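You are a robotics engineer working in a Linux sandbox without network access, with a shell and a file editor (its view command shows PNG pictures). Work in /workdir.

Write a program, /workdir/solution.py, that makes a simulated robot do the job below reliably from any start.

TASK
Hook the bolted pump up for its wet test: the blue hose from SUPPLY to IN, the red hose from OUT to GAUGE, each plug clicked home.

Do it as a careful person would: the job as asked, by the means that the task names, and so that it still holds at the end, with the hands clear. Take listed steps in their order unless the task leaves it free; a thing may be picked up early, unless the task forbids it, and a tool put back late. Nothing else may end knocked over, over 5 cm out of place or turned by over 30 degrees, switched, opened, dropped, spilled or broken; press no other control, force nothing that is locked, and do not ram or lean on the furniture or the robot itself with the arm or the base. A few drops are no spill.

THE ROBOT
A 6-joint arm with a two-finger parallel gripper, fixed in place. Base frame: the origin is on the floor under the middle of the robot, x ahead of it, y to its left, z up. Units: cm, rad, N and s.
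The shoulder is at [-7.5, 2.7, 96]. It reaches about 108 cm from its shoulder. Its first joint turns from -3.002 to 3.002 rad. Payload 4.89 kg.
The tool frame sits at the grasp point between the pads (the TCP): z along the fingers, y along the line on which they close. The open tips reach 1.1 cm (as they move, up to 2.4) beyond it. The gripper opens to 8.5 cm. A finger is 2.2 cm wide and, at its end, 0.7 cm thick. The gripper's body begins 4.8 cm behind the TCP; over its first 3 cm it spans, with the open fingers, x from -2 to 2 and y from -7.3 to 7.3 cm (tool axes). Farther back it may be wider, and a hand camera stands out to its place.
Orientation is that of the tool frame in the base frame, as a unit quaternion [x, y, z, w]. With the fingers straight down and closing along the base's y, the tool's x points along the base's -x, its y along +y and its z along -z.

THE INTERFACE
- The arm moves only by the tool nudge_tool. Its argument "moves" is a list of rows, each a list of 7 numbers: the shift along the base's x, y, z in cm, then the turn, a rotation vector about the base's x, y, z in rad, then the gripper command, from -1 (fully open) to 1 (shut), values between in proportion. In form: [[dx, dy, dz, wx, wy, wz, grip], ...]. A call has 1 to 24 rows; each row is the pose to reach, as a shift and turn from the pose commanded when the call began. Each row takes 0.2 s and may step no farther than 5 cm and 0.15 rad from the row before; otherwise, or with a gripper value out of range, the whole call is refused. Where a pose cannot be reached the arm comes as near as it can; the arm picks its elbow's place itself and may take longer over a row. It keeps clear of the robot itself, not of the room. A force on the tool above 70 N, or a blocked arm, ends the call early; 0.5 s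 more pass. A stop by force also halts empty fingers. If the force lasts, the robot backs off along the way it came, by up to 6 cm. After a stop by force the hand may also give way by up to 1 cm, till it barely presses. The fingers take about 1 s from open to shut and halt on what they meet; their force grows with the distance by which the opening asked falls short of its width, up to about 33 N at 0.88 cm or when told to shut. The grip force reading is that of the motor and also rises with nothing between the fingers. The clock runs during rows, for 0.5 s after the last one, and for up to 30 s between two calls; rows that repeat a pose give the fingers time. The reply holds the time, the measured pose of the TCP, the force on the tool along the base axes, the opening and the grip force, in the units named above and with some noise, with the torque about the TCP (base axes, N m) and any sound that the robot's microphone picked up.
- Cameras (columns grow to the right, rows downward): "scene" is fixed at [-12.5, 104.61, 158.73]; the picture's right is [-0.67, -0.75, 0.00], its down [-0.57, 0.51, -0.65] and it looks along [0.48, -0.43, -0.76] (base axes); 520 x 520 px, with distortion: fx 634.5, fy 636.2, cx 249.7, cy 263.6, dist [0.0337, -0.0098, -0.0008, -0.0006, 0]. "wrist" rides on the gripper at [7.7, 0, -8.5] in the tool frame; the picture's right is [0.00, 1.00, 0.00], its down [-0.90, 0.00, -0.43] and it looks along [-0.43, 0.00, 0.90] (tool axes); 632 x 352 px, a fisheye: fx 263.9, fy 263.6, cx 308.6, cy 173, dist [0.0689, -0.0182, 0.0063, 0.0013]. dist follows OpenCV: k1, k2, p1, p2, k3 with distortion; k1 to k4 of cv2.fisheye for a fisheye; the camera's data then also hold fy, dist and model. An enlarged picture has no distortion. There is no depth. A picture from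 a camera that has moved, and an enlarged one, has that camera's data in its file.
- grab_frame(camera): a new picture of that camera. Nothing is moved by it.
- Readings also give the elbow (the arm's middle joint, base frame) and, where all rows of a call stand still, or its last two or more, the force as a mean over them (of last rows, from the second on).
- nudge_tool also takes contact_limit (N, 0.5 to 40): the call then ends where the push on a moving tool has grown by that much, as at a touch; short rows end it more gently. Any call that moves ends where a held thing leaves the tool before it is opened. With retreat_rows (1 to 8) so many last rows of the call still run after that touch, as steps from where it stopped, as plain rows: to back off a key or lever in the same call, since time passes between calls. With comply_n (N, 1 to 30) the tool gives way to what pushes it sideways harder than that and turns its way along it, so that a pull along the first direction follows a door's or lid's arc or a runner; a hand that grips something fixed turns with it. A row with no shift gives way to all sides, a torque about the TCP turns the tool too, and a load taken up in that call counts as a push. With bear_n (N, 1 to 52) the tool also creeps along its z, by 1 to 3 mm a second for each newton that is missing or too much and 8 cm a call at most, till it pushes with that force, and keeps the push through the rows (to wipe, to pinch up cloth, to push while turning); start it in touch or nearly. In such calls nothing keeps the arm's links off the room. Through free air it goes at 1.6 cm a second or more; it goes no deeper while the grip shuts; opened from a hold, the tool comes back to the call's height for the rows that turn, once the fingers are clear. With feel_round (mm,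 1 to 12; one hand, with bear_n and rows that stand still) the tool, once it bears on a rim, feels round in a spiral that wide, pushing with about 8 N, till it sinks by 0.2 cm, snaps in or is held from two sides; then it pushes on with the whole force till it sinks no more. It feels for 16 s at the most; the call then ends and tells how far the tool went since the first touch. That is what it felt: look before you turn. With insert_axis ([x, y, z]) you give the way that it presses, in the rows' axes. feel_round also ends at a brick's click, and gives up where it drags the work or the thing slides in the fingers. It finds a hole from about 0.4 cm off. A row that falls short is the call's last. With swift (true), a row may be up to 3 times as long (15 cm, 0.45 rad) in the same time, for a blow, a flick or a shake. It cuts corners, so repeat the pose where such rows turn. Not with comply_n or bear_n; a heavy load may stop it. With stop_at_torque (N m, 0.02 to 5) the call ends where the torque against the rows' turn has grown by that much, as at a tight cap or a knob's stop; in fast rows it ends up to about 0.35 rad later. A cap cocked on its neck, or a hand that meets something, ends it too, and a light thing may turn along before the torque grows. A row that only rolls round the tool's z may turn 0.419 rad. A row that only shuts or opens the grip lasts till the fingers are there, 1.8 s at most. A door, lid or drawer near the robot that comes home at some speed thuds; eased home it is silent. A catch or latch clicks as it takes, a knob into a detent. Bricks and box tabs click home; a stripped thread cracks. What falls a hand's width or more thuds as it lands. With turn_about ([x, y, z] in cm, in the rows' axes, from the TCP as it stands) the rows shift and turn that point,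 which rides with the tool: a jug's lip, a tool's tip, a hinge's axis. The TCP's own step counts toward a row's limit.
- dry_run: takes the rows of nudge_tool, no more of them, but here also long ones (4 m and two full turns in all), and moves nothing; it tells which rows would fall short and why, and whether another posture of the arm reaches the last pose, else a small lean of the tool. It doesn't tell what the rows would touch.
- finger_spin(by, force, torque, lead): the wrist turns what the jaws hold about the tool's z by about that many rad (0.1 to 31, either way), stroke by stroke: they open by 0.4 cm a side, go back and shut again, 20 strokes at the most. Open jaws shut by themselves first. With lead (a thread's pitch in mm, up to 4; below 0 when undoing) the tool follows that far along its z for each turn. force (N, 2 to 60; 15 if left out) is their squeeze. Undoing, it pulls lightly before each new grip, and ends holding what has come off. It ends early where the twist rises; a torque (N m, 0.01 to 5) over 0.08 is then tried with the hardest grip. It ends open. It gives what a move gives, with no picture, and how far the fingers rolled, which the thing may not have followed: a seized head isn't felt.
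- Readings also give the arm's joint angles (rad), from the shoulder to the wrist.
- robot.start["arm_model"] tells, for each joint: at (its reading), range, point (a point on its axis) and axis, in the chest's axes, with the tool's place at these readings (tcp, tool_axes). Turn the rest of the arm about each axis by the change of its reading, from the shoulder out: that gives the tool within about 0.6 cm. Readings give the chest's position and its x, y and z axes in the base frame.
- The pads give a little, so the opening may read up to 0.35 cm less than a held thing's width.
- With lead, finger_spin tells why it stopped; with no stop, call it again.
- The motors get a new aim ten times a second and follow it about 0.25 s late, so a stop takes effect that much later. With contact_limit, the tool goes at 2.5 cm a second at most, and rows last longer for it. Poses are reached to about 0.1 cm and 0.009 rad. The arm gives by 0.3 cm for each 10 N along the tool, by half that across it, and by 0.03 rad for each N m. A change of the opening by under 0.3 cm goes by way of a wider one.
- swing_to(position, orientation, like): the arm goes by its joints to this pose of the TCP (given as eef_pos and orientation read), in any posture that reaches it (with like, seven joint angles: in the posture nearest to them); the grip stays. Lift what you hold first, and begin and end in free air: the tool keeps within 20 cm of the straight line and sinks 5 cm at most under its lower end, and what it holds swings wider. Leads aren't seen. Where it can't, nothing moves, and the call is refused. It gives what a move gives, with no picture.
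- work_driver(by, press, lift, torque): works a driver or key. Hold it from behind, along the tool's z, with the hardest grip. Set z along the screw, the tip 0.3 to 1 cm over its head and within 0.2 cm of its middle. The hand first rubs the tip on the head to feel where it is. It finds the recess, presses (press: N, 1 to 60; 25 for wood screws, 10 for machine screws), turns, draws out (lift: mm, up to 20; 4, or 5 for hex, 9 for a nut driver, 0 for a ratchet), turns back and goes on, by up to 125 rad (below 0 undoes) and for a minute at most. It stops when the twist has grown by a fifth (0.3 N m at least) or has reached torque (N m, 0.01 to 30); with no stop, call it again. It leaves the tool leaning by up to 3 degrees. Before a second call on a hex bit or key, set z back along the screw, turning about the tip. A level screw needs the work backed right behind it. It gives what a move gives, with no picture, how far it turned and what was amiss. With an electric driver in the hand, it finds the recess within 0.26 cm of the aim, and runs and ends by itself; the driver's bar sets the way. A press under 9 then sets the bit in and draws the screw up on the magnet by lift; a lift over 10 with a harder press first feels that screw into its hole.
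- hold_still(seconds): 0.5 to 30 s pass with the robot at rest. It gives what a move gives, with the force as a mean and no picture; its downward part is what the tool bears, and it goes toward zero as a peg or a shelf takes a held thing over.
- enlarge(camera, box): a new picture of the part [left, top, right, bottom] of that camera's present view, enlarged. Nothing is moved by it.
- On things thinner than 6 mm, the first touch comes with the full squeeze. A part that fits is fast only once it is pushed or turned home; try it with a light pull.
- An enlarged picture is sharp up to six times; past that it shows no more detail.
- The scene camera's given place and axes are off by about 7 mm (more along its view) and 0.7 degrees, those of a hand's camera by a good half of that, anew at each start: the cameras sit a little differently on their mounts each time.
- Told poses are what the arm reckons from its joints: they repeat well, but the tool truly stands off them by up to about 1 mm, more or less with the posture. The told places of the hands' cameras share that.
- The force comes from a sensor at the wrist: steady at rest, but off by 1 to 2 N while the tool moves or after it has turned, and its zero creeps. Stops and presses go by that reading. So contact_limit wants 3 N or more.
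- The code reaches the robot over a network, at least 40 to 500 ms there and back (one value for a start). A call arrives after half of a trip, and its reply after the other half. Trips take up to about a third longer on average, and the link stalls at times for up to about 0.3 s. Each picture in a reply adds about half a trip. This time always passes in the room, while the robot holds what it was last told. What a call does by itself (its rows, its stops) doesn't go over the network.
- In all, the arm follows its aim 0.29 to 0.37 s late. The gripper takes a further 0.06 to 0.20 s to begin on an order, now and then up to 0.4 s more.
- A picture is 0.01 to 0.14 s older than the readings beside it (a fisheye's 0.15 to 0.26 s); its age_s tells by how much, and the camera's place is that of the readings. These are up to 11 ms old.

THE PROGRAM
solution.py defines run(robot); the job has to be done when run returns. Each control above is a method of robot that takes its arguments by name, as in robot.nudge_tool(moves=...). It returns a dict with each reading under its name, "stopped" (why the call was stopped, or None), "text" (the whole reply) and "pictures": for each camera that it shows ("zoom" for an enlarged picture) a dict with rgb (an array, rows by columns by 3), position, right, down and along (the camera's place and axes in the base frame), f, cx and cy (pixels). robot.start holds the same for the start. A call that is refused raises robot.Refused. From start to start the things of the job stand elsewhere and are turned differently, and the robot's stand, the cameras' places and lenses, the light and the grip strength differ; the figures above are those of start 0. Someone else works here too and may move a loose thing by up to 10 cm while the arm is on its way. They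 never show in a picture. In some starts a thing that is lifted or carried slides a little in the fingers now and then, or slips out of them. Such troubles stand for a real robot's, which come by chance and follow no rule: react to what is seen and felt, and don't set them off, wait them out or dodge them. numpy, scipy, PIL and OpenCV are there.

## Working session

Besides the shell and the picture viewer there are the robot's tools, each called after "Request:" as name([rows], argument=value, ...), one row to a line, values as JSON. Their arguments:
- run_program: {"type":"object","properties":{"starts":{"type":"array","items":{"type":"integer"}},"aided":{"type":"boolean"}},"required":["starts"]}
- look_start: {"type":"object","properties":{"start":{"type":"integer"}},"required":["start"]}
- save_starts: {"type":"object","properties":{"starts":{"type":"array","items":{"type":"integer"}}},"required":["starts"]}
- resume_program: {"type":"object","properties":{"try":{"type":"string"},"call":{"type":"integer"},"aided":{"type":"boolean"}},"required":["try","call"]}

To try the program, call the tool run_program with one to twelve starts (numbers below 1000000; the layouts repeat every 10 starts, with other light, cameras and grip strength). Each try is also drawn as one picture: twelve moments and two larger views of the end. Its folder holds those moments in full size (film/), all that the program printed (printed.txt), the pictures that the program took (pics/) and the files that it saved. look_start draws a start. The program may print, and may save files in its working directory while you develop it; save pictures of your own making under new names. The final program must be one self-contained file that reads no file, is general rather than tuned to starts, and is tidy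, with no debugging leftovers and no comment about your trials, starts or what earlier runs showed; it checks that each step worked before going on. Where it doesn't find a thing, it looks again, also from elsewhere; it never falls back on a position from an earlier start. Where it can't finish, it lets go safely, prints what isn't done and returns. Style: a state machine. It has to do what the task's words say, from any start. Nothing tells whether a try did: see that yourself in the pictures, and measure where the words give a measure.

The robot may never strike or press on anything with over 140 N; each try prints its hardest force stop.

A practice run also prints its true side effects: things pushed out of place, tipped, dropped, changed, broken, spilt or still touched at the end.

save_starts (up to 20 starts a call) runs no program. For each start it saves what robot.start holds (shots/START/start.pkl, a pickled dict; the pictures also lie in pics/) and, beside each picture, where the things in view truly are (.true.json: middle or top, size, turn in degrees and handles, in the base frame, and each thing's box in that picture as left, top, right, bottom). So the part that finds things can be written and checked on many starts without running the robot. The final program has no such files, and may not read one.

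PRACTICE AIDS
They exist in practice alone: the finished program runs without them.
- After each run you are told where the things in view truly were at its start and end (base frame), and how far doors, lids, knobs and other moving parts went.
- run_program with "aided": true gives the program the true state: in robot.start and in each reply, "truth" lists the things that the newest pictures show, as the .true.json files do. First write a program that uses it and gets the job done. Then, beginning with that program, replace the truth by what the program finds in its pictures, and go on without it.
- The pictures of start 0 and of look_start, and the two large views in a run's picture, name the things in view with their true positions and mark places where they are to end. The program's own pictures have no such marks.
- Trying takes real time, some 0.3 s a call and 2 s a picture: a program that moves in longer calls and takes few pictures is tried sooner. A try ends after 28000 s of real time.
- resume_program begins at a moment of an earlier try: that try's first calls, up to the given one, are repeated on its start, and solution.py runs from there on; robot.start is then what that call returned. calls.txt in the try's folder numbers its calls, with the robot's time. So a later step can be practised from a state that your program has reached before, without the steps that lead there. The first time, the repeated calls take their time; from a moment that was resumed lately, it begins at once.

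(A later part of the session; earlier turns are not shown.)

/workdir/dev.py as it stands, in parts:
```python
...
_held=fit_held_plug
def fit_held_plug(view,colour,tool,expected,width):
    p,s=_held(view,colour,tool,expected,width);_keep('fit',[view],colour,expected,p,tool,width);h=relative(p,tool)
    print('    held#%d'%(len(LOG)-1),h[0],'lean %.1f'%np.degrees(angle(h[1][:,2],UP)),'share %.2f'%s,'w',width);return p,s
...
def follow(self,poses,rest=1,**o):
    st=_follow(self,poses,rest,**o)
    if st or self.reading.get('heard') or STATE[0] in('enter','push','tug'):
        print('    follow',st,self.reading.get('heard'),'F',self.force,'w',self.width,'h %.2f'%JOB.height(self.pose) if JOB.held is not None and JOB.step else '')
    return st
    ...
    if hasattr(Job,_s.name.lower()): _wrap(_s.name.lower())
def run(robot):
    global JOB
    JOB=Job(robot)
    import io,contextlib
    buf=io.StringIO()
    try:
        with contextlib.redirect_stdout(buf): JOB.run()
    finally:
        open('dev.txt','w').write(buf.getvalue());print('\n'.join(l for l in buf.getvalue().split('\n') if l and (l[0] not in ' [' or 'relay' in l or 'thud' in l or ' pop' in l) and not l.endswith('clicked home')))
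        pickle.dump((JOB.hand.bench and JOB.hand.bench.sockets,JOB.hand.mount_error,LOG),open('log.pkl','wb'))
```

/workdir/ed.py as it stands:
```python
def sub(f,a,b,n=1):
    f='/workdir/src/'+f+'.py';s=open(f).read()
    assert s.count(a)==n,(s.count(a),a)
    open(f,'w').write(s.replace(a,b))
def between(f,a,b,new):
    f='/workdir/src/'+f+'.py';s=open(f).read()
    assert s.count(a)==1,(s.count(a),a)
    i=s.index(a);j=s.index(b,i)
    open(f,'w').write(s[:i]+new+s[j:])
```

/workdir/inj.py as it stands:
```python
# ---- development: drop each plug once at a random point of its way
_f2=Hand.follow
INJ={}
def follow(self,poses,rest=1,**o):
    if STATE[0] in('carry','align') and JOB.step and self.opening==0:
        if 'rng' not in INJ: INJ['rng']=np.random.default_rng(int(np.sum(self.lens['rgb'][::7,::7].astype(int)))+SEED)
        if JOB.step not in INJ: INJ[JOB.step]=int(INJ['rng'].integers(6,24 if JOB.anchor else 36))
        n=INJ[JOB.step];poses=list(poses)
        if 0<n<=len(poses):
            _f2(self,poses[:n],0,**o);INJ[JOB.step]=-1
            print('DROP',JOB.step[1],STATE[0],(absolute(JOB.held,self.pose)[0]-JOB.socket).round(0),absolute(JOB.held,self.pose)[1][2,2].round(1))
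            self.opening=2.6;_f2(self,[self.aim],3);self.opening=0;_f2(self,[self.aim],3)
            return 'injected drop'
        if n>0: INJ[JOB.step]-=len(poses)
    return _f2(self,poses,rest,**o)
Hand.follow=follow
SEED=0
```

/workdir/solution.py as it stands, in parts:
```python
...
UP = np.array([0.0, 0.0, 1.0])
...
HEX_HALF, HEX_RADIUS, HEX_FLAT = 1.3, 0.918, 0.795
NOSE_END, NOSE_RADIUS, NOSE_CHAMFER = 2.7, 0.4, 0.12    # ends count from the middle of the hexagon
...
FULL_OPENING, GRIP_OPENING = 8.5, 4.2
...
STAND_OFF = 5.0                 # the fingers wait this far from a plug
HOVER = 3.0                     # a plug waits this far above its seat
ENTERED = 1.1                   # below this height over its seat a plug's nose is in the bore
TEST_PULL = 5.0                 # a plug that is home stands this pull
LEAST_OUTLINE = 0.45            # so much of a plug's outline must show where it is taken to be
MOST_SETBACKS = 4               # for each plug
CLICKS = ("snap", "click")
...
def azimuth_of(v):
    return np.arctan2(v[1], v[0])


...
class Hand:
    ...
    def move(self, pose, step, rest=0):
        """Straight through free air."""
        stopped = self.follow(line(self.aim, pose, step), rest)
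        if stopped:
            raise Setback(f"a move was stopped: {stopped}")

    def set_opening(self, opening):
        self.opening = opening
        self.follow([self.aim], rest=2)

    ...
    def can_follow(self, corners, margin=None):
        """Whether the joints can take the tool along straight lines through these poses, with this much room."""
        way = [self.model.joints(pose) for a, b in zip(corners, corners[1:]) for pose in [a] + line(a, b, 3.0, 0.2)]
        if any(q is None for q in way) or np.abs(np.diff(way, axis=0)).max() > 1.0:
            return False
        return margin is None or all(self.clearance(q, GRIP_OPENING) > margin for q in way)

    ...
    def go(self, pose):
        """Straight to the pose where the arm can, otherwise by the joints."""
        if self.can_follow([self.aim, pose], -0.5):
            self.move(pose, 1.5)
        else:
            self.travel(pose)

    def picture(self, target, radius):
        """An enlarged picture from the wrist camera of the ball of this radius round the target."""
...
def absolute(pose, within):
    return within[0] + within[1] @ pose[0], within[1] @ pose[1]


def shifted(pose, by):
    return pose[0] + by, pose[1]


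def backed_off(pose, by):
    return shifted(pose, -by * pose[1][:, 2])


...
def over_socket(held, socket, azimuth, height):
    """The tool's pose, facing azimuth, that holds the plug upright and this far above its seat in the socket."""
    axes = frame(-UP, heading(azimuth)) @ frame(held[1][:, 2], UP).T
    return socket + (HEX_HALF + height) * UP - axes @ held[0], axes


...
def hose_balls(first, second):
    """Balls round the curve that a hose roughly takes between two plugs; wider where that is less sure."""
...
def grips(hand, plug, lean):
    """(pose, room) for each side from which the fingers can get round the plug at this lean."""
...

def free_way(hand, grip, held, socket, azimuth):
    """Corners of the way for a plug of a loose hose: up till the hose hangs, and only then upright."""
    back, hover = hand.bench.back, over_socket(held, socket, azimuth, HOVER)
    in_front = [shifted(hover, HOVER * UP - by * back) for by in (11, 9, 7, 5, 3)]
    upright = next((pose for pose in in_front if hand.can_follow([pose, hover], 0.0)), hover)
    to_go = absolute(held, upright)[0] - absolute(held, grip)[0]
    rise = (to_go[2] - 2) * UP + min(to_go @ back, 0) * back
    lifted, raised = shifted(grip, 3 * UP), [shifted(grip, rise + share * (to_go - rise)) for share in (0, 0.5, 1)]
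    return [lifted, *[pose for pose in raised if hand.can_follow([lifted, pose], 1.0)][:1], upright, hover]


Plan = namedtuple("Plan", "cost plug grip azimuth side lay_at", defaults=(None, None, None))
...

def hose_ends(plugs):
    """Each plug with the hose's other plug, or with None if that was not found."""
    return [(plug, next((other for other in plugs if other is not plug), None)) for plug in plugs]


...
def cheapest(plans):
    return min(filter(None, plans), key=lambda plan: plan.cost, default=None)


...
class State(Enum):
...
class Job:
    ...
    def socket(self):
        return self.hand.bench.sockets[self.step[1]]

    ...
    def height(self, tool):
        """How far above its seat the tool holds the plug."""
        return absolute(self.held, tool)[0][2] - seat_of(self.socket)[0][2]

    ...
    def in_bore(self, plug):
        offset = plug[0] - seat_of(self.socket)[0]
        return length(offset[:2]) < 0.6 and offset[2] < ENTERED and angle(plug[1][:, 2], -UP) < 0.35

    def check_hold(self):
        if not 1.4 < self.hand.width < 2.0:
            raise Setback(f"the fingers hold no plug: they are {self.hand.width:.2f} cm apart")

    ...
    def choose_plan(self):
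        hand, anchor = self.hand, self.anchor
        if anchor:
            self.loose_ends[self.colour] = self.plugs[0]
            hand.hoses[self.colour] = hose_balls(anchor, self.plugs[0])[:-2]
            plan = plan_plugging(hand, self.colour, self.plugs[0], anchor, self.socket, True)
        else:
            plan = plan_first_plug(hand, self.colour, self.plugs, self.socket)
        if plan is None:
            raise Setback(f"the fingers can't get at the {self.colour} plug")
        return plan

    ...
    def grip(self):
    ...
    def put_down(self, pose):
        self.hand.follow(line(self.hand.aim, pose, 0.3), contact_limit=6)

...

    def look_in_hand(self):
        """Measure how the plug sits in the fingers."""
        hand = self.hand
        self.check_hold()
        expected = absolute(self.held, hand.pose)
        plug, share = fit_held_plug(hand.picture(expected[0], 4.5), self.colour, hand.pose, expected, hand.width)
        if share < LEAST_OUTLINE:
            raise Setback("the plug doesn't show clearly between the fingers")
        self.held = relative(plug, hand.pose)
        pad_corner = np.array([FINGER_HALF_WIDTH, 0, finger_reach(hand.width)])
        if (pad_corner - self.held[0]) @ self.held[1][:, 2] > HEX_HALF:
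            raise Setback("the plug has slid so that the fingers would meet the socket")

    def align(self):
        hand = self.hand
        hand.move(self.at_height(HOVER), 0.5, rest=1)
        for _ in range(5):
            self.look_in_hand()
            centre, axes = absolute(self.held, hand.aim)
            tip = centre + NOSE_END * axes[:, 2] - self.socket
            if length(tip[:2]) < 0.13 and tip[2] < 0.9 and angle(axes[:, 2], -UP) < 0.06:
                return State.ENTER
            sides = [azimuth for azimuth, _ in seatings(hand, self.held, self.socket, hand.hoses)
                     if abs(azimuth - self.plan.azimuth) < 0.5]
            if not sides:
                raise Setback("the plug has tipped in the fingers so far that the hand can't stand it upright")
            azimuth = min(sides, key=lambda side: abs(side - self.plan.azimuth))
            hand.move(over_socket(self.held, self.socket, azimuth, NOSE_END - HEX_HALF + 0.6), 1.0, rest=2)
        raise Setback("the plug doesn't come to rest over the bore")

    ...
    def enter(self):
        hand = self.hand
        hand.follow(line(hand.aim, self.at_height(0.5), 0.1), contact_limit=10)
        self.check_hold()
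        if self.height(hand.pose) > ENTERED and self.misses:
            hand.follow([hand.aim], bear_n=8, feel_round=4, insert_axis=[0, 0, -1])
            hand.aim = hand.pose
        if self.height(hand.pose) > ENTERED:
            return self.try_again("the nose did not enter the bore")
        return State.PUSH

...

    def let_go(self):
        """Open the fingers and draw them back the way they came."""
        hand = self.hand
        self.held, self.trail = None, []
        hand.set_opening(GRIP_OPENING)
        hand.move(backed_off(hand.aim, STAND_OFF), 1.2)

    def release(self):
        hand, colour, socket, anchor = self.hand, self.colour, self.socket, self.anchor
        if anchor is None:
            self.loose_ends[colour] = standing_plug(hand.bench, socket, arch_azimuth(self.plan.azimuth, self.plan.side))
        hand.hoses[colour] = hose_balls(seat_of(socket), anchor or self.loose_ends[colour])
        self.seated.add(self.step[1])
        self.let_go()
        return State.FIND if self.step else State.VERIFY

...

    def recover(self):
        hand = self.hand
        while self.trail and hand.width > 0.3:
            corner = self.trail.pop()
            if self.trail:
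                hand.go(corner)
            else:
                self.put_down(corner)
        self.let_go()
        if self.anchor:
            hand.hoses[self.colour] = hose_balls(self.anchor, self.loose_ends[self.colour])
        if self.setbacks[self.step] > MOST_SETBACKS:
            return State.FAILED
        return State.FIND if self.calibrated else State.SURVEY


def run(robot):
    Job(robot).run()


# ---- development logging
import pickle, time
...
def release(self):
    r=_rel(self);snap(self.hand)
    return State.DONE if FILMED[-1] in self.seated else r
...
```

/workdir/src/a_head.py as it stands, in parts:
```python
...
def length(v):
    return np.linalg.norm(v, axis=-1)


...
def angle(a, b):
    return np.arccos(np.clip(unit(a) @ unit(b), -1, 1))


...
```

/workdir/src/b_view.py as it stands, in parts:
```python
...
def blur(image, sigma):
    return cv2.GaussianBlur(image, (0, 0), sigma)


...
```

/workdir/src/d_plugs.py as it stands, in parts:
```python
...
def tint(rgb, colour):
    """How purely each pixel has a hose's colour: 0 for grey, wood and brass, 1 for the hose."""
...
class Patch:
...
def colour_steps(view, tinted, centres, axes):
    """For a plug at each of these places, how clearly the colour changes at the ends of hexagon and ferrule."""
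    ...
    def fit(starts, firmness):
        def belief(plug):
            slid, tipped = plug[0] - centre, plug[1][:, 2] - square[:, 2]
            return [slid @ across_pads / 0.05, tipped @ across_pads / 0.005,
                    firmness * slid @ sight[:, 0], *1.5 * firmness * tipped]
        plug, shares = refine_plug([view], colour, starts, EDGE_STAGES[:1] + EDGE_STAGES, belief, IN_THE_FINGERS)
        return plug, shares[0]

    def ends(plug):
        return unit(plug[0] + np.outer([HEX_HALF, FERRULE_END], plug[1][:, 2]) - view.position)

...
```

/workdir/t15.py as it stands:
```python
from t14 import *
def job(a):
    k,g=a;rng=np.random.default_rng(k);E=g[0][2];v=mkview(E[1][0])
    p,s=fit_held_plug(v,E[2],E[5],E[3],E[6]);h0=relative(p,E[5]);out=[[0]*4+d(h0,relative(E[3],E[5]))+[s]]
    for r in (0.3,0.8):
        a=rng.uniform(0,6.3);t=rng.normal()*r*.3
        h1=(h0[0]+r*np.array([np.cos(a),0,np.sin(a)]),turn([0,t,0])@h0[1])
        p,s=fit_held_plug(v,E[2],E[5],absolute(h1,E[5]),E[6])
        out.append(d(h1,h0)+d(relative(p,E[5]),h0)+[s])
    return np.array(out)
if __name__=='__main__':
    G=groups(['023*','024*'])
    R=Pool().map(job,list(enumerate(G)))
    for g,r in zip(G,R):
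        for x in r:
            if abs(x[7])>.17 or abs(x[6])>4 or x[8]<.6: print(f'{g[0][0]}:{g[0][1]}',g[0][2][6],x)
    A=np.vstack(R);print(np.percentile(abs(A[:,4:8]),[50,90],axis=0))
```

```bash
cd /workdir && python - <<'EOF'
from ed import *
between('d_plugs','''    def ends(plug):''','''    tinted = tint(blur(view.rgb, 1.5)''','')
between('d_plugs','''    plug, share = fit([plug for _, plug in sorted''','''

''','''    guesses.sort(key=lambda guess: -guess[0])
    plug, share = fit(unmoved, 40)
    agrees = colour_steps(view, tinted, plug[0][None], plug[1])[0] > 0.6 * guesses[0][0]
    tipped = angle(guesses[0][1][1][:, 2], square[:, 2]) > 0.28
    if agrees and length(plug[0] - centre) < 0.25 and not tipped and not in_doubt:
        return plug, share
    return fit([plug for _, plug in guesses[:4]], 3)''')
EOF
sed -n '/^def colour_steps/,$p' src/d_plugs.py; time python t15.py
```

```text
def colour_steps(view, tinted, centres, axes):
    """For a plug at each of these places, how clearly the colour changes at the ends of hexagon and ferrule."""
    points, _, outline = plug_edges((view.position - centres.mean(0)) @ axes, IN_THE_FINGERS)

    def step(group, coloured_side):
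        offsets = coloured_side * np.array([0.05, -0.05, 0.3, -0.3])
        places = centres[:, None, None] + (points[group][:, None] + np.outer(offsets, UP)) @ axes.T
        return sample(tinted, view.project(places)).mean(1) @ [2, -2, 1, -1] if group.any() else 0

    z = points[:, 2]
    front = np.maximum(step(outline & (z > 0), -1), step(~outline & (z == HEX_HALF), -1))   # its face may be too dark
    return front + step(outline & (z < 0), 1) + step(z == FERRULE_END, -1)


def fit_held_plug(view, colour, tool, expected, width, in_doubt=False):
    """The pose of a plug between the pads, however far it has slid or tipped, and the share of its outline found.

    One picture tells distance and tilt only roughly, so the expected pose counts too while the picture agrees with it.
    """
    across_pads = tool[1][:, 1]
    centre = expected[0] - across_pads * ((expected[0] - tool[0]) @ across_pads)
    sight = frame(across_pads, centre - view.position)
    square = frame(np.cross(across_pads, np.cross(expected[1][:, 2], across_pads)), across_pads)
    off_corners = np.arccos(np.clip((width + PAD_GIVE) / (2 * HEX_RADIUS), np.sqrt(0.75), 1))
    unmoved = [(centre, square @ turn(roll * UP)) for roll in (-off_corners, off_corners)]

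    def fit(starts, firmness):
        def belief(plug):
            slid, tipped = plug[0] - centre, plug[1][:, 2] - square[:, 2]
            return [slid @ across_pads / 0.05, tipped @ across_pads / 0.005,
                    firmness * slid @ sight[:, 0], *1.5 * firmness * tipped]
        plug, shares = refine_plug([view], colour, starts, EDGE_STAGES[:1] + EDGE_STAGES, belief, IN_THE_FINGERS)
        return plug, shares[0]

    tinted = tint(blur(view.rgb, 1.5), colour)
    shifts = itertools.product(np.arange(-1.6, 1.7, 0.2), np.arange(-2.0, 2.01, 0.05), (-0.1, 0, 0.1))
    centres = centre + np.array(list(shifts)) @ sight.T
    guesses = []
    for tip, (_, rolled) in itertools.product(np.arange(-0.8, 0.81, 0.08), unmoved):
        axes = turn(tip * across_pads) @ rolled
        scores = colour_steps(view, tinted, centres, axes)
        guesses.append((scores.max(), (centres[scores.argmax()], axes)))
    guesses.sort(key=lambda guess: -guess[0])
    plug, share = fit(unmoved, 40)
    agrees = colour_steps(view, tinted, plug[0][None], plug[1])[0] > 0.6 * guesses[0][0]
    tipped = angle(guesses[0][1][1][:, 2], square[:, 2]) > 0.28
    if agrees and length(plug[0] - centre) < 0.25 and not tipped and not in_doubt:
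        return plug, share
    return fit([plug for _, plug in guesses[:4]], 3)


023.0:11 1.81 [-0.25  0.17  4.24 -0.03  0.02 -0.13  4.38 -0.34  1.  ]
023.0:11 1.81 [  0.78   0.17 -17.92   1.     0.04  -0.26   7.62  -0.61   1.  ]
023.0:21 1.81 [ 0.15  0.26 -2.7   0.39 -0.04  0.21 -3.83  0.39  1.  ]
023.1:8 1.55 [-0.08 -0.29 -6.83  0.03 -0.04  0.21 -1.25  0.27  1.  ]
023.1:8 1.55 [-0.69  0.41  5.78  0.13 -0.04  0.19 -2.09  0.29  1.  ]
023.1:21 1.81 [ 0.    0.    0.    0.   -0.07  0.01  0.82 -0.03  0.56]
023.1:21 1.81 [-0.3  -0.    9.16 -0.43 -0.41  0.72 -3.9   0.9   0.8 ]
023.1:21 1.81 [-0.39  0.7  -1.9   0.79 -0.41  0.7  -3.46  0.86  0.8 ]
023.1:30 1.81 [ 0.03  0.3  -6.89  0.62 -0.05  0.21 -5.47  0.46  1.  ]
023.2:8 1.76 [-0.26 -0.15  4.04 -0.34 -0.03 -0.16  4.05 -0.35  0.87]
023.2:21 1.81 [ 0.01 -0.3   1.75 -0.38 -0.03 -0.27 -1.76 -0.18  1.  ]
023.2:26 1.76 [-0.08  0.29 -5.83  0.56 -0.    0.24 -3.59  0.41  0.87]
023.4:6 1.79 [-0.11  0.28  5.13  0.04  0.03  0.21  4.93 -0.02  1.  ]
023.4:20 1.79 [-0.11 -0.28  7.79 -0.64  0.04 -0.26  5.95 -0.54  0.97]
023.4:25 1.79 [-0.01  0.3  -6.21  0.59  0.    0.22 -0.81  0.26  0.96]
023.7:3 1.82 [ 0.09 -0.29  1.36 -0.35  0.02 -0.26  4.35 -0.46  1.  ]
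023.7:8 1.82 [-0.02  0.8   8.97  0.38  0.11  0.74  9.63  0.29  0.83]
023.7:16 1.82 [-0.18  0.24 -2.9   0.38 -0.04  0.16 -4.32  0.37  1.  ]
023.9:18 1.8 [ 0.19 -0.23  1.38 -0.29  0.04 -0.19  2.8  -0.33  1.  ]
024.11:8 1.55 [-0.28  0.75 15.63  0.02 -0.03  0.18 -5.71  0.45  1.  ]
024.3:8 1.76 [ 0.06 -0.29  6.28 -0.59  0.03 -0.24  6.09 -0.53  1.  ]
[[0.01 0.03 0.59 0.03]
 [0.07 0.21 3.64 0.29]]
real	3m3.407s
user	5m52.640s
sys	0m1.537s
```

```bash
cd /workdir && python - <<'EOF'
from ed import *
between('g_plan','def free_way','''    to_go = absolute(held, upright)''','''def free_way(hand, grip, held, socket, azimuth):
    """Corners of the way for a plug of a loose hose: up till the hose hangs, and upright over the open bench."""
    back, left, hover = hand.bench.back, hand.bench.left, over_socket(held, socket, azimuth, HOVER)
    in_front = [shifted(hover, HOVER * UP - ahead * back + aside * left)
                for ahead in (12, 9, 6) for aside in (0, 3, 6, 9, 12)]
    upright = next((pose for pose in in_front if hand.can_follow([pose, hover], 0.0)), hover)
''')
sub('g_plan','''def hose_ends(plugs):''','''def plan_pressing(hand, plug):
    """The best grip on a plug that already stands in its socket."""
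    return cheapest(Plan(abs(lean - 0.9) + max(2.2 - room, 0) ** 2, plug, grip, azimuth_of(grip[1][:, 2]), 1)
                    for lean in np.radians([40, 50, 60]) for grip, room in grips(hand, plug, lean))


def hose_ends(plugs):''')
sub('h_job','''        if anchor:
            self.loose_ends[self.colour] = self.plugs[0]
            hand.hoses[self.colour] = hose_balls(anchor, self.plugs[0])[:-2]
            plan = plan''','''        entered = [plug for plug in self.plugs if self.in_bore(plug)]
        if anchor:
            self.loose_ends[self.colour] = self.plugs[0]
            hand.hoses[self.colour] = hose_balls(anchor, self.plugs[0])[:-2]
        if entered:
            plan = plan_pressing(hand, entered[0])
        elif anchor:
            plan = plan''')
sub('h_job','''    def look_in_hand(self):''','''    def look_in_hand(self, in_doubt):''')
sub('h_job','''        plug, share = fit_held_plug(hand.picture(expected[0], 4.5), self.colour, hand.pose, expected, hand.width)
        if share < LEAST_OUTLINE:''','''        view = hand.picture(expected[0], 4.5)
        plug, share = fit_held_plug(view, self.colour, hand.pose, expected, hand.width, in_doubt)
        if share < 0.7 * LEAST_OUTLINE:''')
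sub('h_job','''        for _ in range(5):
            self.look_in_hand()
''','''        for look in range(5):
            self.look_in_hand(in_doubt=self.misses and look == 0)
''')
sub('h_job','''if length(tip[:2]) < 0.13 and tip[2] < 0.9''','''if length(tip[:2]) < 0.1 + 0.04 * look and tip[2] < 0.9''')
sub('h_job','''        if self.height(hand.pose) > ENTERED and self.misses:
            hand.follow([hand.aim], bear_n=8, feel_round=4, insert_axis=[0, 0, -1])
            hand.aim = hand.pose
''','''        if ENTERED < self.height(hand.pose) < ON_RIM + 0.4:
            hand.follow([hand.aim], bear_n=10, feel_round=5, insert_axis=[0, 0, -1])
            hand.aim = hand.pose
            self.check_hold()
''')
sub('h_job','NOSE_END - HEX_HALF + 0.6','ON_RIM + 0.6')
sub('a_head','''ENTERED = 1.1                   # below this height over its seat a plug's nose is in the bore
''','''ON_RIM = NOSE_END - HEX_HALF    # at this height over its seat a plug's nose meets the socket
ENTERED = 1.1                   # and below this it is in the bore
''')
sub('a_head','MOST_SETBACKS = 4 ','MOST_SETBACKS = 8 ')
between('h_job','''    def let_go(self):''','''    def release(self):''','''    def let_go(self):
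        """Open the fingers and draw them back the way they came."""
        hand = self.hand
        self.held, self.trail = None, []
        hand.set_opening(GRIP_OPENING)
        for away in (backed_off(hand.aim, STAND_OFF), backed_off(hand.aim, 2.5), shifted(hand.aim, 3 * UP)):
            if hand.can_follow([hand.aim, away]):
                hand.move(away, 1.2)
                return

''')
between('h_job','''    def recover(self):''','''def run(robot):''','''    def recover(self):
        hand = self.hand
        if self.held and self.in_bore(absolute(self.held, hand.pose)):
            self.trail = []             # it may have clicked home, and pulling would force it out
        while self.trail and hand.width > 0.3:
            corner = self.trail.pop()
            if self.trail:
                hand.go(corner)
            else:
                self.put_down(corner)
        self.let_go()
        if self.setbacks[self.step] > MOST_SETBACKS:
            return State.FAILED
        if self.step is None:
            return State.VERIFY
        if self.anchor:
            hand.hoses[self.colour] = hose_balls(self.anchor, self.loose_ends[self.colour])
        return State.FIND if self.calibrated else State.SURVEY


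''')
s=open('dev.py').read()
s=s.replace('def fit_held_plug(view,colour,tool,expected,width):\n    p,s=_held(view,colour,tool,expected,width)','def fit_held_plug(view,colour,tool,expected,width,doubt):\n    p,s=_held(view,colour,tool,expected,width,doubt)')
s=s.replace("print('    follow',st,","print('    follow',st and st.replace('stopped in ','')[:42],")
s=s.replace("print('\\n'.join(l for l","print('\\n'.join(l[:95] for l")
open('dev.py','w').write(s)
EOF
cat src/*.py dev.py inj.py > solution.py; echo "MOST_SETBACKS=4" >> solution.py
```

```text
(no output)
```

Request:
run_program(starts=[10,11,12,13,4,15,16,17,18,19], aided=true)

```text
start 10: the program ran to its end; ended at 570 s after 264 calls; force stops 0; side effects: none; picture: runs/025_start10/film.png
truly, at the start (base frame, cm): blue test hose middle [26.5, 46.8, 74.5]; blue hose plug middle [23.0, 57.8, 74.8], turned 7.0 degrees; blue hose plug middle [31.0, 57.5, 74.8], turned 8.0 degrees; red test hose middle [25.3, 88.4, 74.5]; red hose plug middle [23.4, 77.0, 74.8], turned 21.0 degrees; red hose plug middle [31.3, 78.5, 74.8], turned 21.0 degrees; piston middle [37.0, 12.4, 74.8], turned -90.0 degrees; piston middle [37.0, 7.7, 74.8], turned -90.0 degrees; valve plate middle [48.7, 5.0, 74.7], turned -90.0 degrees; wobble plate middle [28.0, 6.0, 74.6], turned -90.0 degrees; drive housing middle [38.7, -7.0, 75.2], turned -90.0 degrees; diaphragm middle [49.7, -7.0, 74.5], turned -90.0 degrees
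truly, at the end (base frame, cm): blue test hose middle [40.6, 55.7, 96.3]; blue hose plug middle [41.0, 64.1, 86.0], turned -168.0 degrees; blue hose plug middle [41.0, 47.3, 85.9], turned 176.0 degrees; red test hose middle [41.3, 86.4, 96.3]; red hose plug middle [41.0, 94.7, 85.9], turned -166.0 degrees; red hose plug middle [41.0, 77.9, 86.0], turned -139.0 degrees; piston middle [37.0, 7.7, 74.8], turned -90.0 degrees; wobble plate middle [28.0, 6.0, 74.6], turned -90.0 degrees
DROP SUPPLY carry [-13.   2.   7.] -0.9
    follow None thud F [ 4.21 -5.36  1.53] w 2.56 h 5.40
CARRY: a move was stopped: injected drop
DROP IN carry [-1. -4.  5.] -1.0
CARRY: a move was stopped: injected drop
INSPECT: a close picture doesn't show the plug where it was seen before
[360.0] relay ('red', 'OUT')
DROP OUT carry [-12.  -2.   4.] 0.0
    follow None thud F [-0.02 -0.29 -0.52] w 2.56 h 2.59
CARRY: a move was stopped: injected drop

start 11: the program ran to its end; ended at 487 s after 252 calls; force stops 0; side effects: none; picture: runs/025_start11/film.png
truly, at the start (base frame, cm): blue test hose middle [34.0, 33.1, 74.5]; blue hose plug middle [27.3, 40.8, 74.8], turned 48.0 degrees; blue hose plug middle [33.8, 45.5, 74.8], turned 50.0 degrees; red test hose middle [22.1, 74.0, 74.5]; red hose plug middle [22.8, 62.5, 74.8], turned 34.0 degrees; red hose plug middle [30.1, 65.7, 74.8], turned 34.0 degrees; piston middle [37.0, 2.4, 74.8], turned -90.0 degrees; piston middle [37.0, -2.3, 74.8], turned -90.0 degrees
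truly, at the end (base frame, cm): blue test hose middle [45.0, 42.4, 90.9]; blue hose plug middle [41.0, 37.3, 85.9], turned 64.0 degrees; blue hose plug middle [44.4, 42.6, 77.0], turned 16.0 degrees; red test hose middle [22.1, 74.0, 74.5]; red hose plug middle [22.8, 62.5, 74.8], turned 34.0 degrees; red hose plug middle [30.1, 65.7, 74.8], turned 34.0 degrees; wobble plate middle [28.0, -4.0, 74.6], turned -90.0 degrees; piston middle [37.0, -2.3, 74.8], turned -90.0 degrees; piston middle [37.0, 2.4, 74.8], turned -90.0 degrees; drive housing middle [38.7, -17.0, 75.2], turned -90.0 degrees; valve plate middle [48.7, -5.0, 74.7], turned -90.0 degrees; diaphragm middle [49.7, -17.0, 74.5], turned -90.0 degrees
DROP SUPPLY carry [-14.   3.   1.] -0.0
    follow None thud F [ 0.58 -0.28 -0.59] w 2.65 h -0.12
CARRY: a move was stopped: injected drop
INSPECT: the fingers can't get at the blue plug
FIND: no loose blue plug was found
INSPECT: the fingers can't get at the blue plug
FIND: no loose blue plug was found
FIND: a move was stopped: the arm fell short
blue plug in IN: NOT DONE
red plug in OUT: NOT DONE
red plug in GAUGE: NOT DONE

start 12: the program ran to its end; ended at 3332 s after 1460 calls; force stops 0; side effects: none; picture: runs/025_start12/film.png
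truly, at the start (base frame, cm): blue test hose middle [37.9, 38.7, 74.5]; blue hose plug middle [30.7, 47.5, 74.8], turned 37.0 degrees; blue hose plug middle [38.1, 50.5, 74.8], turned 38.0 degrees; red test hose middle [36.6, 89.4, 74.5]; red hose plug middle [28.8, 80.8, 74.8], turned -12.0 degrees; red hose plug middle [36.3, 77.8, 74.8], turned -12.0 degrees
truly, at the end (base frame, cm): blue test hose middle [46.7, 50.5, 96.3]; blue hose plug middle [46.0, 42.3, 85.9], turned 59.0 degrees; blue hose plug middle [46.0, 59.1, 85.9], turned -12.0 degrees; red test hose middle [45.6, 80.6, 90.4]; red hose plug middle [45.0, 79.0, 76.4], turned -176.0 degrees; red hose plug middle [45.9, 72.9, 86.0], turned -179.0 degrees; hook-up chart middle [79.2, 72.3, 87.3], turned -88.0 degrees
DROP SUPPLY carry [-14.   3.   6.] -0.4
    follow None thud F [-2.16  1.45  0.28] w 2.64 h 4.31
CARRY: a move was stopped: injected drop
[255.0] relay ('red', 'OUT')
DROP OUT carry [-11.  -9.  -2.] -0.0
CARRY: a move was stopped: injected drop
[337.1] relay ('red', 'OUT')
[392.1] relay ('red', 'OUT')
[445.2] relay ('red', 'OUT')
[498.4] relay ('red', 'OUT')
[550.4] relay ('red', 'OUT')
[602.0] relay ('red', 'OUT')
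[654.8] relay ('red', 'OUT')
[707.5] relay ('red', 'OUT')
[760.1] relay ('red', 'OUT')
[812.7] relay ('red', 'OUT')
[866.1] relay ('red', 'OUT')
[919.4] relay ('red', 'OUT')
[971.2] relay ('red', 'OUT')
[1023.8] relay ('red', 'OUT')
[1073.0] relay ('red', 'OUT')
[1126.3] relay ('red', 'OUT')
[1179.2] relay ('red', 'OUT')
[1233.6] relay ('red', 'OUT')
[1289.0] relay ('red', 'OUT')
[1341.7] relay ('red', 'OUT')
[1390.8] relay ('red', 'OUT')
[1443.0] relay ('red', 'OUT')
[1493.1] relay ('red', 'OUT')
[1543.9] relay ('red', 'OUT')
[1596.8] relay ('red', 'OUT')
[1650.1] relay ('red', 'OUT')
[1703.5] relay ('red', 'OUT')
[1756.5] relay ('red', 'OUT')
[1807.2] relay ('red', 'OUT')
INSPECT: the fingers can't get at the red plug
[1914.5] relay ('red', 'OUT')
[1966.9] relay ('red', 'OUT')
[2017.6] relay ('red', 'OUT')
[2067.9] relay ('red', 'OUT')
[2119.0] relay ('red', 'OUT')
[2170.2] relay ('red', 'OUT')
[2222.9] relay ('red', 'OUT')
[2275.0] relay ('red', 'OUT')
[2327.3] relay ('red', 'OUT')
[2378.2] relay ('red', 'OUT')
[2429.6] relay ('red', 'OUT')
[2479.2] relay ('red', 'OUT')
[2528.2] relay ('red', 'OUT')
[2580.5] relay ('red', 'OUT')
[2632.8] relay ('red', 'OUT')
[2681.9] relay ('red', 'OUT')
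[2734.2] relay ('red', 'OUT')
[2787.7] relay ('red', 'OUT')
[2838.2] relay ('red', 'OUT')
[2889.1] relay ('red', 'OUT')
PUSH: a move was stopped: the arm fell short
RECOVER: a move was stopped: the arm fell short
DROP GAUGE carry [-1. -4.  5.] -1.0
CARRY: a move was stopped: injected drop
ALIGN: the plug has slid so that the fingers would meet the socket
ALIGN: the plug has slid so that the fingers would meet the socket
ALIGN: the plug has slid so that the fingers would meet the socket
ALIGN: the plug has slid so that the fingers would meet the socket
red plug in GAUGE: NOT DONE

start 13: the program ran to its end; ended at 603 s after 258 calls; force stops 0; side effects: none; picture: runs/025_start13/film.png
truly, at the start (base frame, cm): blue test hose middle [31.6, 48.9, 74.5]; blue hose plug middle [23.0, 56.7, 74.8], turned 37.0 degrees; blue hose plug middle [30.1, 60.4, 74.8], turned 38.0 degrees; red test hose middle [29.5, 80.7, 74.5]; red hose plug middle [22.3, 71.6, 74.8], turned -8.0 degrees; red hose plug middle [29.9, 69.1, 74.8], turned -8.0 degrees
truly, at the end (base frame, cm): blue test hose middle [41.1, 55.4, 77.1]; blue hose plug middle [32.8, 49.2, 75.1], turned -55.0 degrees; blue hose plug middle [31.8, 50.9, 74.8], turned -69.0 degrees; red test hose middle [29.5, 80.7, 74.5]; red hose plug middle [22.3, 71.6, 74.8], turned -8.0 degrees
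DROP SUPPLY carry [-13.   2.   7.] -0.9
    follow None thud F [-0.27  3.76 -2.36] w 2.65 h 5.44
CARRY: a move was stopped: injected drop
INSPECT: a close picture doesn't show the plug where it was seen before
INSPECT: the fingers can't get at the blue plug
FIND: a move was stopped: the arm fell short
INSPECT: a close picture doesn't show the plug where it was seen before
blue plug in SUPPLY: NOT DONE
blue plug in IN: NOT DONE
red plug in OUT: NOT DONE
red plug in GAUGE: NOT DONE

start 4: the program ran to its end; ended at 509 s after 232 calls; force stops 0; side effects: none; picture: runs/025_start4/film.png
truly, at the start (base frame, cm): blue test hose middle [31.1, 32.8, 74.5]; blue hose plug middle [26.9, 43.6, 74.8], turned 11.0 degrees; blue hose plug middle [34.9, 43.8, 74.8], turned 12.0 degrees; red test hose middle [28.7, 77.5, 74.5]; red hose plug middle [23.6, 67.1, 74.8], turned 4.0 degrees; red hose plug middle [31.5, 66.2, 74.8], turned 4.0 degrees; piston middle [37.0, 2.4, 74.8], turned -90.0 degrees
truly, at the end (base frame, cm): blue test hose middle [41.3, 46.0, 96.3]; blue hose plug middle [41.0, 37.3, 86.0], turned 60.0 degrees; blue hose plug middle [41.0, 54.1, 85.9], turned -49.0 degrees; red test hose middle [43.0, 76.9, 95.9]; red hose plug middle [41.0, 84.7, 85.9], turned 162.0 degrees; red hose plug middle [41.0, 67.9, 85.9], turned -134.0 degrees; piston middle [37.0, 2.4, 74.8], turned -90.0 degrees; piston middle [37.0, -2.3, 74.8], turned -90.0 degrees; wobble plate middle [28.0, -4.0, 74.6], turned -90.0 degrees
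DROP SUPPLY carry [-12.   3.   7.] -1.0
    follow None thud F [-2.69  5.48 -1.93] w 2.55 h 6.02
CARRY: a move was stopped: injected drop
DROP IN carry [-5. -7.  5.] -1.0
CARRY: a move was stopped: injected drop
DROP OUT carry [-12.  -1.   6.] -0.7
    follow None thud F [0.06 0.97 1.38] w 2.58 h 4.32
CARRY: a move was stopped: injected drop
DROP GAUGE carry [ -4. -10.   0.] -1.0
CARRY: a move was stopped: injected drop

start 15: the program ran to its end; ended at 554 s after 237 calls; force stops 0; side effects: none; picture: runs/025_start15/film.png
truly, at the start (base frame, cm): blue test hose middle [26.9, 49.2, 74.5]; blue hose plug middle [28.5, 60.7, 74.8], turned -20.0 degrees; blue hose plug middle [35.6, 56.9, 74.8], turned -17.0 degrees; red test hose middle [29.2, 88.7, 74.5]; red hose plug middle [26.2, 77.5, 74.8], turned 16.0 degrees; red hose plug middle [34.2, 78.3, 74.8], turned 16.0 degrees
truly, at the end (base frame, cm): blue test hose middle [46.5, 55.9, 96.3]; blue hose plug middle [46.0, 47.3, 85.9], turned 59.0 degrees; blue hose plug middle [46.0, 64.1, 85.9], turned -6.0 degrees; red test hose middle [35.1, 95.6, 74.5]; red hose plug middle [30.8, 85.3, 74.8], turned 13.0 degrees; red hose plug middle [33.7, 85.1, 74.8], turned -21.0 degrees
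DROP SUPPLY carry [-15.   7.   6.] -0.5
    follow None thud F [ 2.78 -1.18 -2.81] w 2.55 h 4.81
CARRY: a move was stopped: injected drop
DROP IN carry [ -6. -11.   0.] -1.0
CARRY: a move was stopped: injected drop
[333.2] relay ('red', 'OUT')
DROP OUT carry [-12.   0.   7.] -1.0
    follow None thud F [-2.31  0.16  3.87] w 2.55 h 5.96
CARRY: a move was stopped: injected drop
GRIP: the fingers met something before they were round the plug
GRIP: the fingers met something before they were round the plug
GRIP: the fingers met something before they were round the plug
GRIP: the fingers met something before they were round the plug
red plug in OUT: NOT DONE
red plug in GAUGE: NOT DONE

start 16: the program ran to its end; ended at 280 s after 135 calls; force stops 0; side effects: none; picture: runs/025_start16/film.png
truly, at the start (base frame, cm): blue test hose middle [37.1, 47.8, 74.5]; blue hose plug middle [31.5, 57.9, 74.8], turned 19.0 degrees; blue hose plug middle [39.4, 59.2, 74.8], turned 20.0 degrees; red test hose middle [36.2, 90.7, 74.5]; red hose plug middle [36.6, 79.1, 74.8], turned 32.0 degrees; red hose plug middle [44.0, 82.1, 74.8], turned 32.0 degrees
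truly, at the end (base frame, cm): blue test hose middle [46.8, 44.2, 90.0]; blue hose plug middle [51.0, 37.3, 85.9], turned 59.0 degrees; blue hose plug middle [50.0, 44.7, 76.4], turned 49.0 degrees; red test hose middle [36.2, 90.7, 74.5]; red hose plug middle [36.6, 79.1, 74.8], turned 32.0 degrees; red hose plug middle [44.0, 82.1, 74.8], turned 32.0 degrees
DROP SUPPLY carry [-20.  20.   3.] 0.0
    follow None thud F [-0.11 -0.07 -0.38] w 2.55 h 1.26
CARRY: a move was stopped: injected drop
DROP IN carry [ -7. -10.   5.] -1.0
CARRY: a move was stopped: injected drop
INSPECT: the fingers can't get at the blue plug
INSPECT: the fingers can't get at the blue plug
INSPECT: the fingers can't get at the blue plug
INSPECT: the fingers can't get at the blue plug
blue plug in IN: NOT DONE
red plug in OUT: NOT DONE
red plug in GAUGE: NOT DONE

start 17: the program ran to its end; ended at 481 s after 226 calls; force stops 0; side effects: none; picture: runs/025_start17/film.png
truly, at the start (base frame, cm): blue test hose middle [42.1, 27.8, 74.5]; blue hose plug middle [36.3, 37.4, 74.8], turned 11.0 degrees; blue hose plug middle [44.0, 39.6, 74.8], turned 26.0 degrees; red test hose middle [33.6, 90.3, 74.5]; red hose plug middle [34.2, 78.7, 74.8], turned 33.0 degrees; red hose plug middle [41.6, 81.9, 74.8], turned 34.0 degrees
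truly, at the end (base frame, cm): blue test hose middle [51.6, 45.8, 96.3]; blue hose plug middle [51.0, 37.3, 85.9], turned 58.0 degrees; blue hose plug middle [51.0, 54.1, 85.9], turned -32.0 degrees; red test hose middle [51.6, 76.4, 96.3]; red hose plug middle [51.0, 84.7, 85.9], turned 168.0 degrees; red hose plug middle [51.0, 67.9, 86.0], turned -129.0 degrees; piston middle [47.0, -2.3, 74.8], turned -90.0 degrees
DROP SUPPLY carry [-14.  -0.   6.] -0.2
    follow None thud F [-0.27  0.11 -0.95] w 2.64 h 4.21
CARRY: a move was stopped: injected drop
DROP IN carry [-1. -1.  4.] -1.0
CARRY: a move was stopped: injected drop
[297.3] relay ('red', 'OUT')
DROP OUT carry [-11.  13.   1.] 0.0
    follow None thud F [-0.37 -0.36 -0.34] w 2.57 h -0.10
CARRY: a move was stopped: injected drop

start 18: the program ran to its end; ended at 473 s after 221 calls; force stops 0; side effects: none; picture: runs/025_start18/film.png
truly, at the start (base frame, cm): blue test hose middle [46.6, 28.4, 74.5]; blue hose plug middle [41.4, 38.8, 74.8], turned 16.0 degrees; blue hose plug middle [49.4, 39.7, 74.8], turned 17.0 degrees; red test hose middle [39.2, 82.9, 74.5]; red hose plug middle [41.1, 71.4, 74.8], turned 40.0 degrees; red hose plug middle [48.1, 75.4, 74.8], turned 40.0 degrees
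truly, at the end (base frame, cm): blue test hose middle [51.0, 43.5, 90.4]; blue hose plug middle [51.4, 44.1, 76.5], turned -131.0 degrees; blue hose plug middle [56.0, 37.3, 85.9], turned -141.0 degrees; red test hose middle [39.2, 82.9, 74.5]; red hose plug middle [41.1, 71.4, 74.8], turned 40.0 degrees; red hose plug middle [48.1, 75.4, 74.8], turned 40.0 degrees; piston middle [52.0, 2.4, 74.8], turned -90.0 degrees
DROP SUPPLY carry [-12.   0.   7.] -1.0
    follow None thud F [1.67 0.92 9.84] w 2.64 h 5.97
CARRY: a move was stopped: injected drop
DROP IN carry [ -6. -11.   5.] -1.0
CARRY: a move was stopped: injected drop
CARRY: the fingers hold no plug: they are 0.65 cm apart
ALIGN: the plug has slid so that the fingers would meet the socket
ALIGN: the plug has slid so that the fingers would meet the socket
ALIGN: the plug has slid so that the fingers would meet the socket
blue plug in IN: NOT DONE
red plug in OUT: NOT DONE
red plug in GAUGE: NOT DONE

start 19: the program ran to its end; ended at 244 s after 134 calls; force stops 0; side effects: none; picture: runs/025_start19/film.png
truly, at the start (base frame, cm): blue test hose middle [31.0, 35.6, 74.5]; blue hose plug middle [26.9, 46.4, 74.8], turned 10.0 degrees; blue hose plug middle [34.9, 46.5, 74.8], turned 11.0 degrees; red test hose middle [30.6, 84.0, 74.5]; red hose plug middle [27.6, 72.8, 74.8], turned 15.0 degrees; red hose plug middle [35.5, 73.5, 74.8], turned 16.0 degrees; piston middle [42.0, 2.4, 74.8], turned -90.0 degrees; valve plate middle [53.7, -5.0, 74.7], turned -90.0 degrees; piston middle [42.0, -2.3, 74.8], turned -90.0 degrees
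truly, at the end (base frame, cm): blue test hose middle [48.2, 50.5, 75.1]; blue hose plug middle [39.0, 46.4, 74.9], turned -87.0 degrees; blue hose plug middle [37.7, 49.0, 75.0], turned -7.0 degrees; red test hose middle [30.6, 84.0, 74.5]; red hose plug middle [27.6, 72.8, 74.8], turned 15.0 degrees; red hose plug middle [35.5, 73.5, 74.8], turned 16.0 degrees; piston middle [42.0, 2.4, 74.8], turned -90.0 degrees; wobble plate middle [33.0, -4.0, 74.6], turned -90.0 degrees; piston middle [42.0, -2.3, 74.8], turned -90.0 degrees
DROP SUPPLY carry [-13.   4.   7.] -0.9
    follow None thud F [-1.38  6.41  1.12] w 2.55 h 5.45
CARRY: a move was stopped: injected drop
FIND: a move was stopped: the arm fell short
FIND: no loose blue plug was found
FIND: a move was stopped: the arm fell short
FIND: a move was stopped: the arm fell short
blue plug in SUPPLY: NOT DONE
blue plug in IN: NOT DONE
red plug in OUT: NOT DONE
red plug in GAUGE: NOT DONE
```

```bash
cd /workdir && grep -v -E "follow None|tug|push|enter" runs/025_start11/dev.txt | sed -n 14,48p | cut -c1-150; echo; grep -E "find#|fit#|plan|:" runs/025_start13/dev.txt | sed -n 5,30p | cut -c1-150; echo;  grep -E "find#|fit#|plan|:" runs/025_start19/dev.txt | sed -n 5,22p | cut -c1-150
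```

```text
CARRY: a move was stopped: injected drop
[ 91.2] recover ('blue', 'SUPPLY')
[ 95.0] find ('blue', 'SUPPLY')
    find#3 2 [26.14 41.23 74.7 ][-0.52  0.85 -0.03] [33.78 45.17 74.7 ][-0.46  0.89 -0.01]
[104.3] inspect ('blue', 'SUPPLY')
    fit#4 [26.12 41.31 74.75] [-0.52  0.85 -0.  ] d [-0.03  0.08  0.05] shares [0.91 0.98]
    plan cost 0.10 lean 50 tool [-0.33  0.55 -0.77] az 60 1.0 None cpu 4.1
[113.5] grip ('blue', 'SUPPLY')
    fit#5 [26.12 41.32 74.76] [-0.53  0.85  0.  ] d [0.   0.01 0.01] shares [0.9  0.98 1.  ]
    held [-0.19 -0.    2.4 ] [ 0.77 -0.    0.64] w 1.81
[128.0] carry ('blue', 'SUPPLY')
[139.7] align ('blue', 'SUPPLY')
    held#6 [-0.16  0.01  2.42] lean 51.3 share 0.80 w 1.81
    held#7 [-0.17 -0.04  2.38] lean 51.5 share 0.93 w 1.81
[158.7] release ('blue', 'SUPPLY')
[162.4] find ('blue', 'IN')
    find#8 2 [40.84 37.12 86.06][-0.05 -0.   -1.  ]
    find#9 3 [40.86 37.12 86.06][-0.04  0.01 -1.  ] [44.61 42.63 76.97][ 0.16 -0.39 -0.91]
[171.6] inspect ('blue', 'IN')
INSPECT: the fingers can't get at the blue plug
[171.6] recover ('blue', 'IN')
[177.2] find ('blue', 'IN')
    find#10 2 [40.9  37.21 86.11][-0.02  0.03 -1.  ]
    find#11 3 [40.91 37.21 86.11][-0.03  0.01 -1.  ]
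    find#12 2 [40.91 37.17 86.14][-0.    0.01 -1.  ]
    find#13 3 [40.93 37.16 86.09][-0.  0. -1.]
    find#14 2
    find#15 3 [41.04 37.23 85.95][-0.01  0.02 -1.  ]
    find#16 2
    find#17 3
    find#18 2 [40.93 37.2  86.15][-0.03  0.02 -1.  ]
    find#19 3 [40.95 37.2  86.14][-0.01  0.01 -1.  ]
    find#20 2
    find#21 3
    find#22 2

CARRY: a move was stopped: injected drop
    find#3 2
    find#4 3
    find#5 2
    find#6 3
    find#7 2
    find#8 3
    find#9 2
    find#10 3
    find#11 2
    find#12 3
    find#13 2
    find#14 3
    find#15 2
    find#16 3 [31.14 43.21 79.34][-0.97 -0.19 -0.12]
    find#17 2
    find#18 3
    fit#19 [31.09 43.23 79.28] [-0.97 -0.21 -0.08] d [-0.05  0.02 -0.06] shares [0. 0.]
INSPECT: a close picture doesn't show the plug where it was seen before
    find#20 2
    find#21 3
    find#22 2
    find#23 3
    find#24 2
    find#25 3 [42.76 56.29 77.46][0.85 0.5  0.15]
    find#26 2

CARRY: a move was stopped: injected drop
    find#3 2
    find#4 3
FIND: a move was stopped: the arm fell short
    find#5 2
    find#6 3
    find#7 2
    find#8 3
    find#9 2
    find#10 3
    find#11 2
    find#12 3
    find#13 2
    find#14 3
    find#15 2
    find#16 3
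    find#17 2
    find#18 3
```

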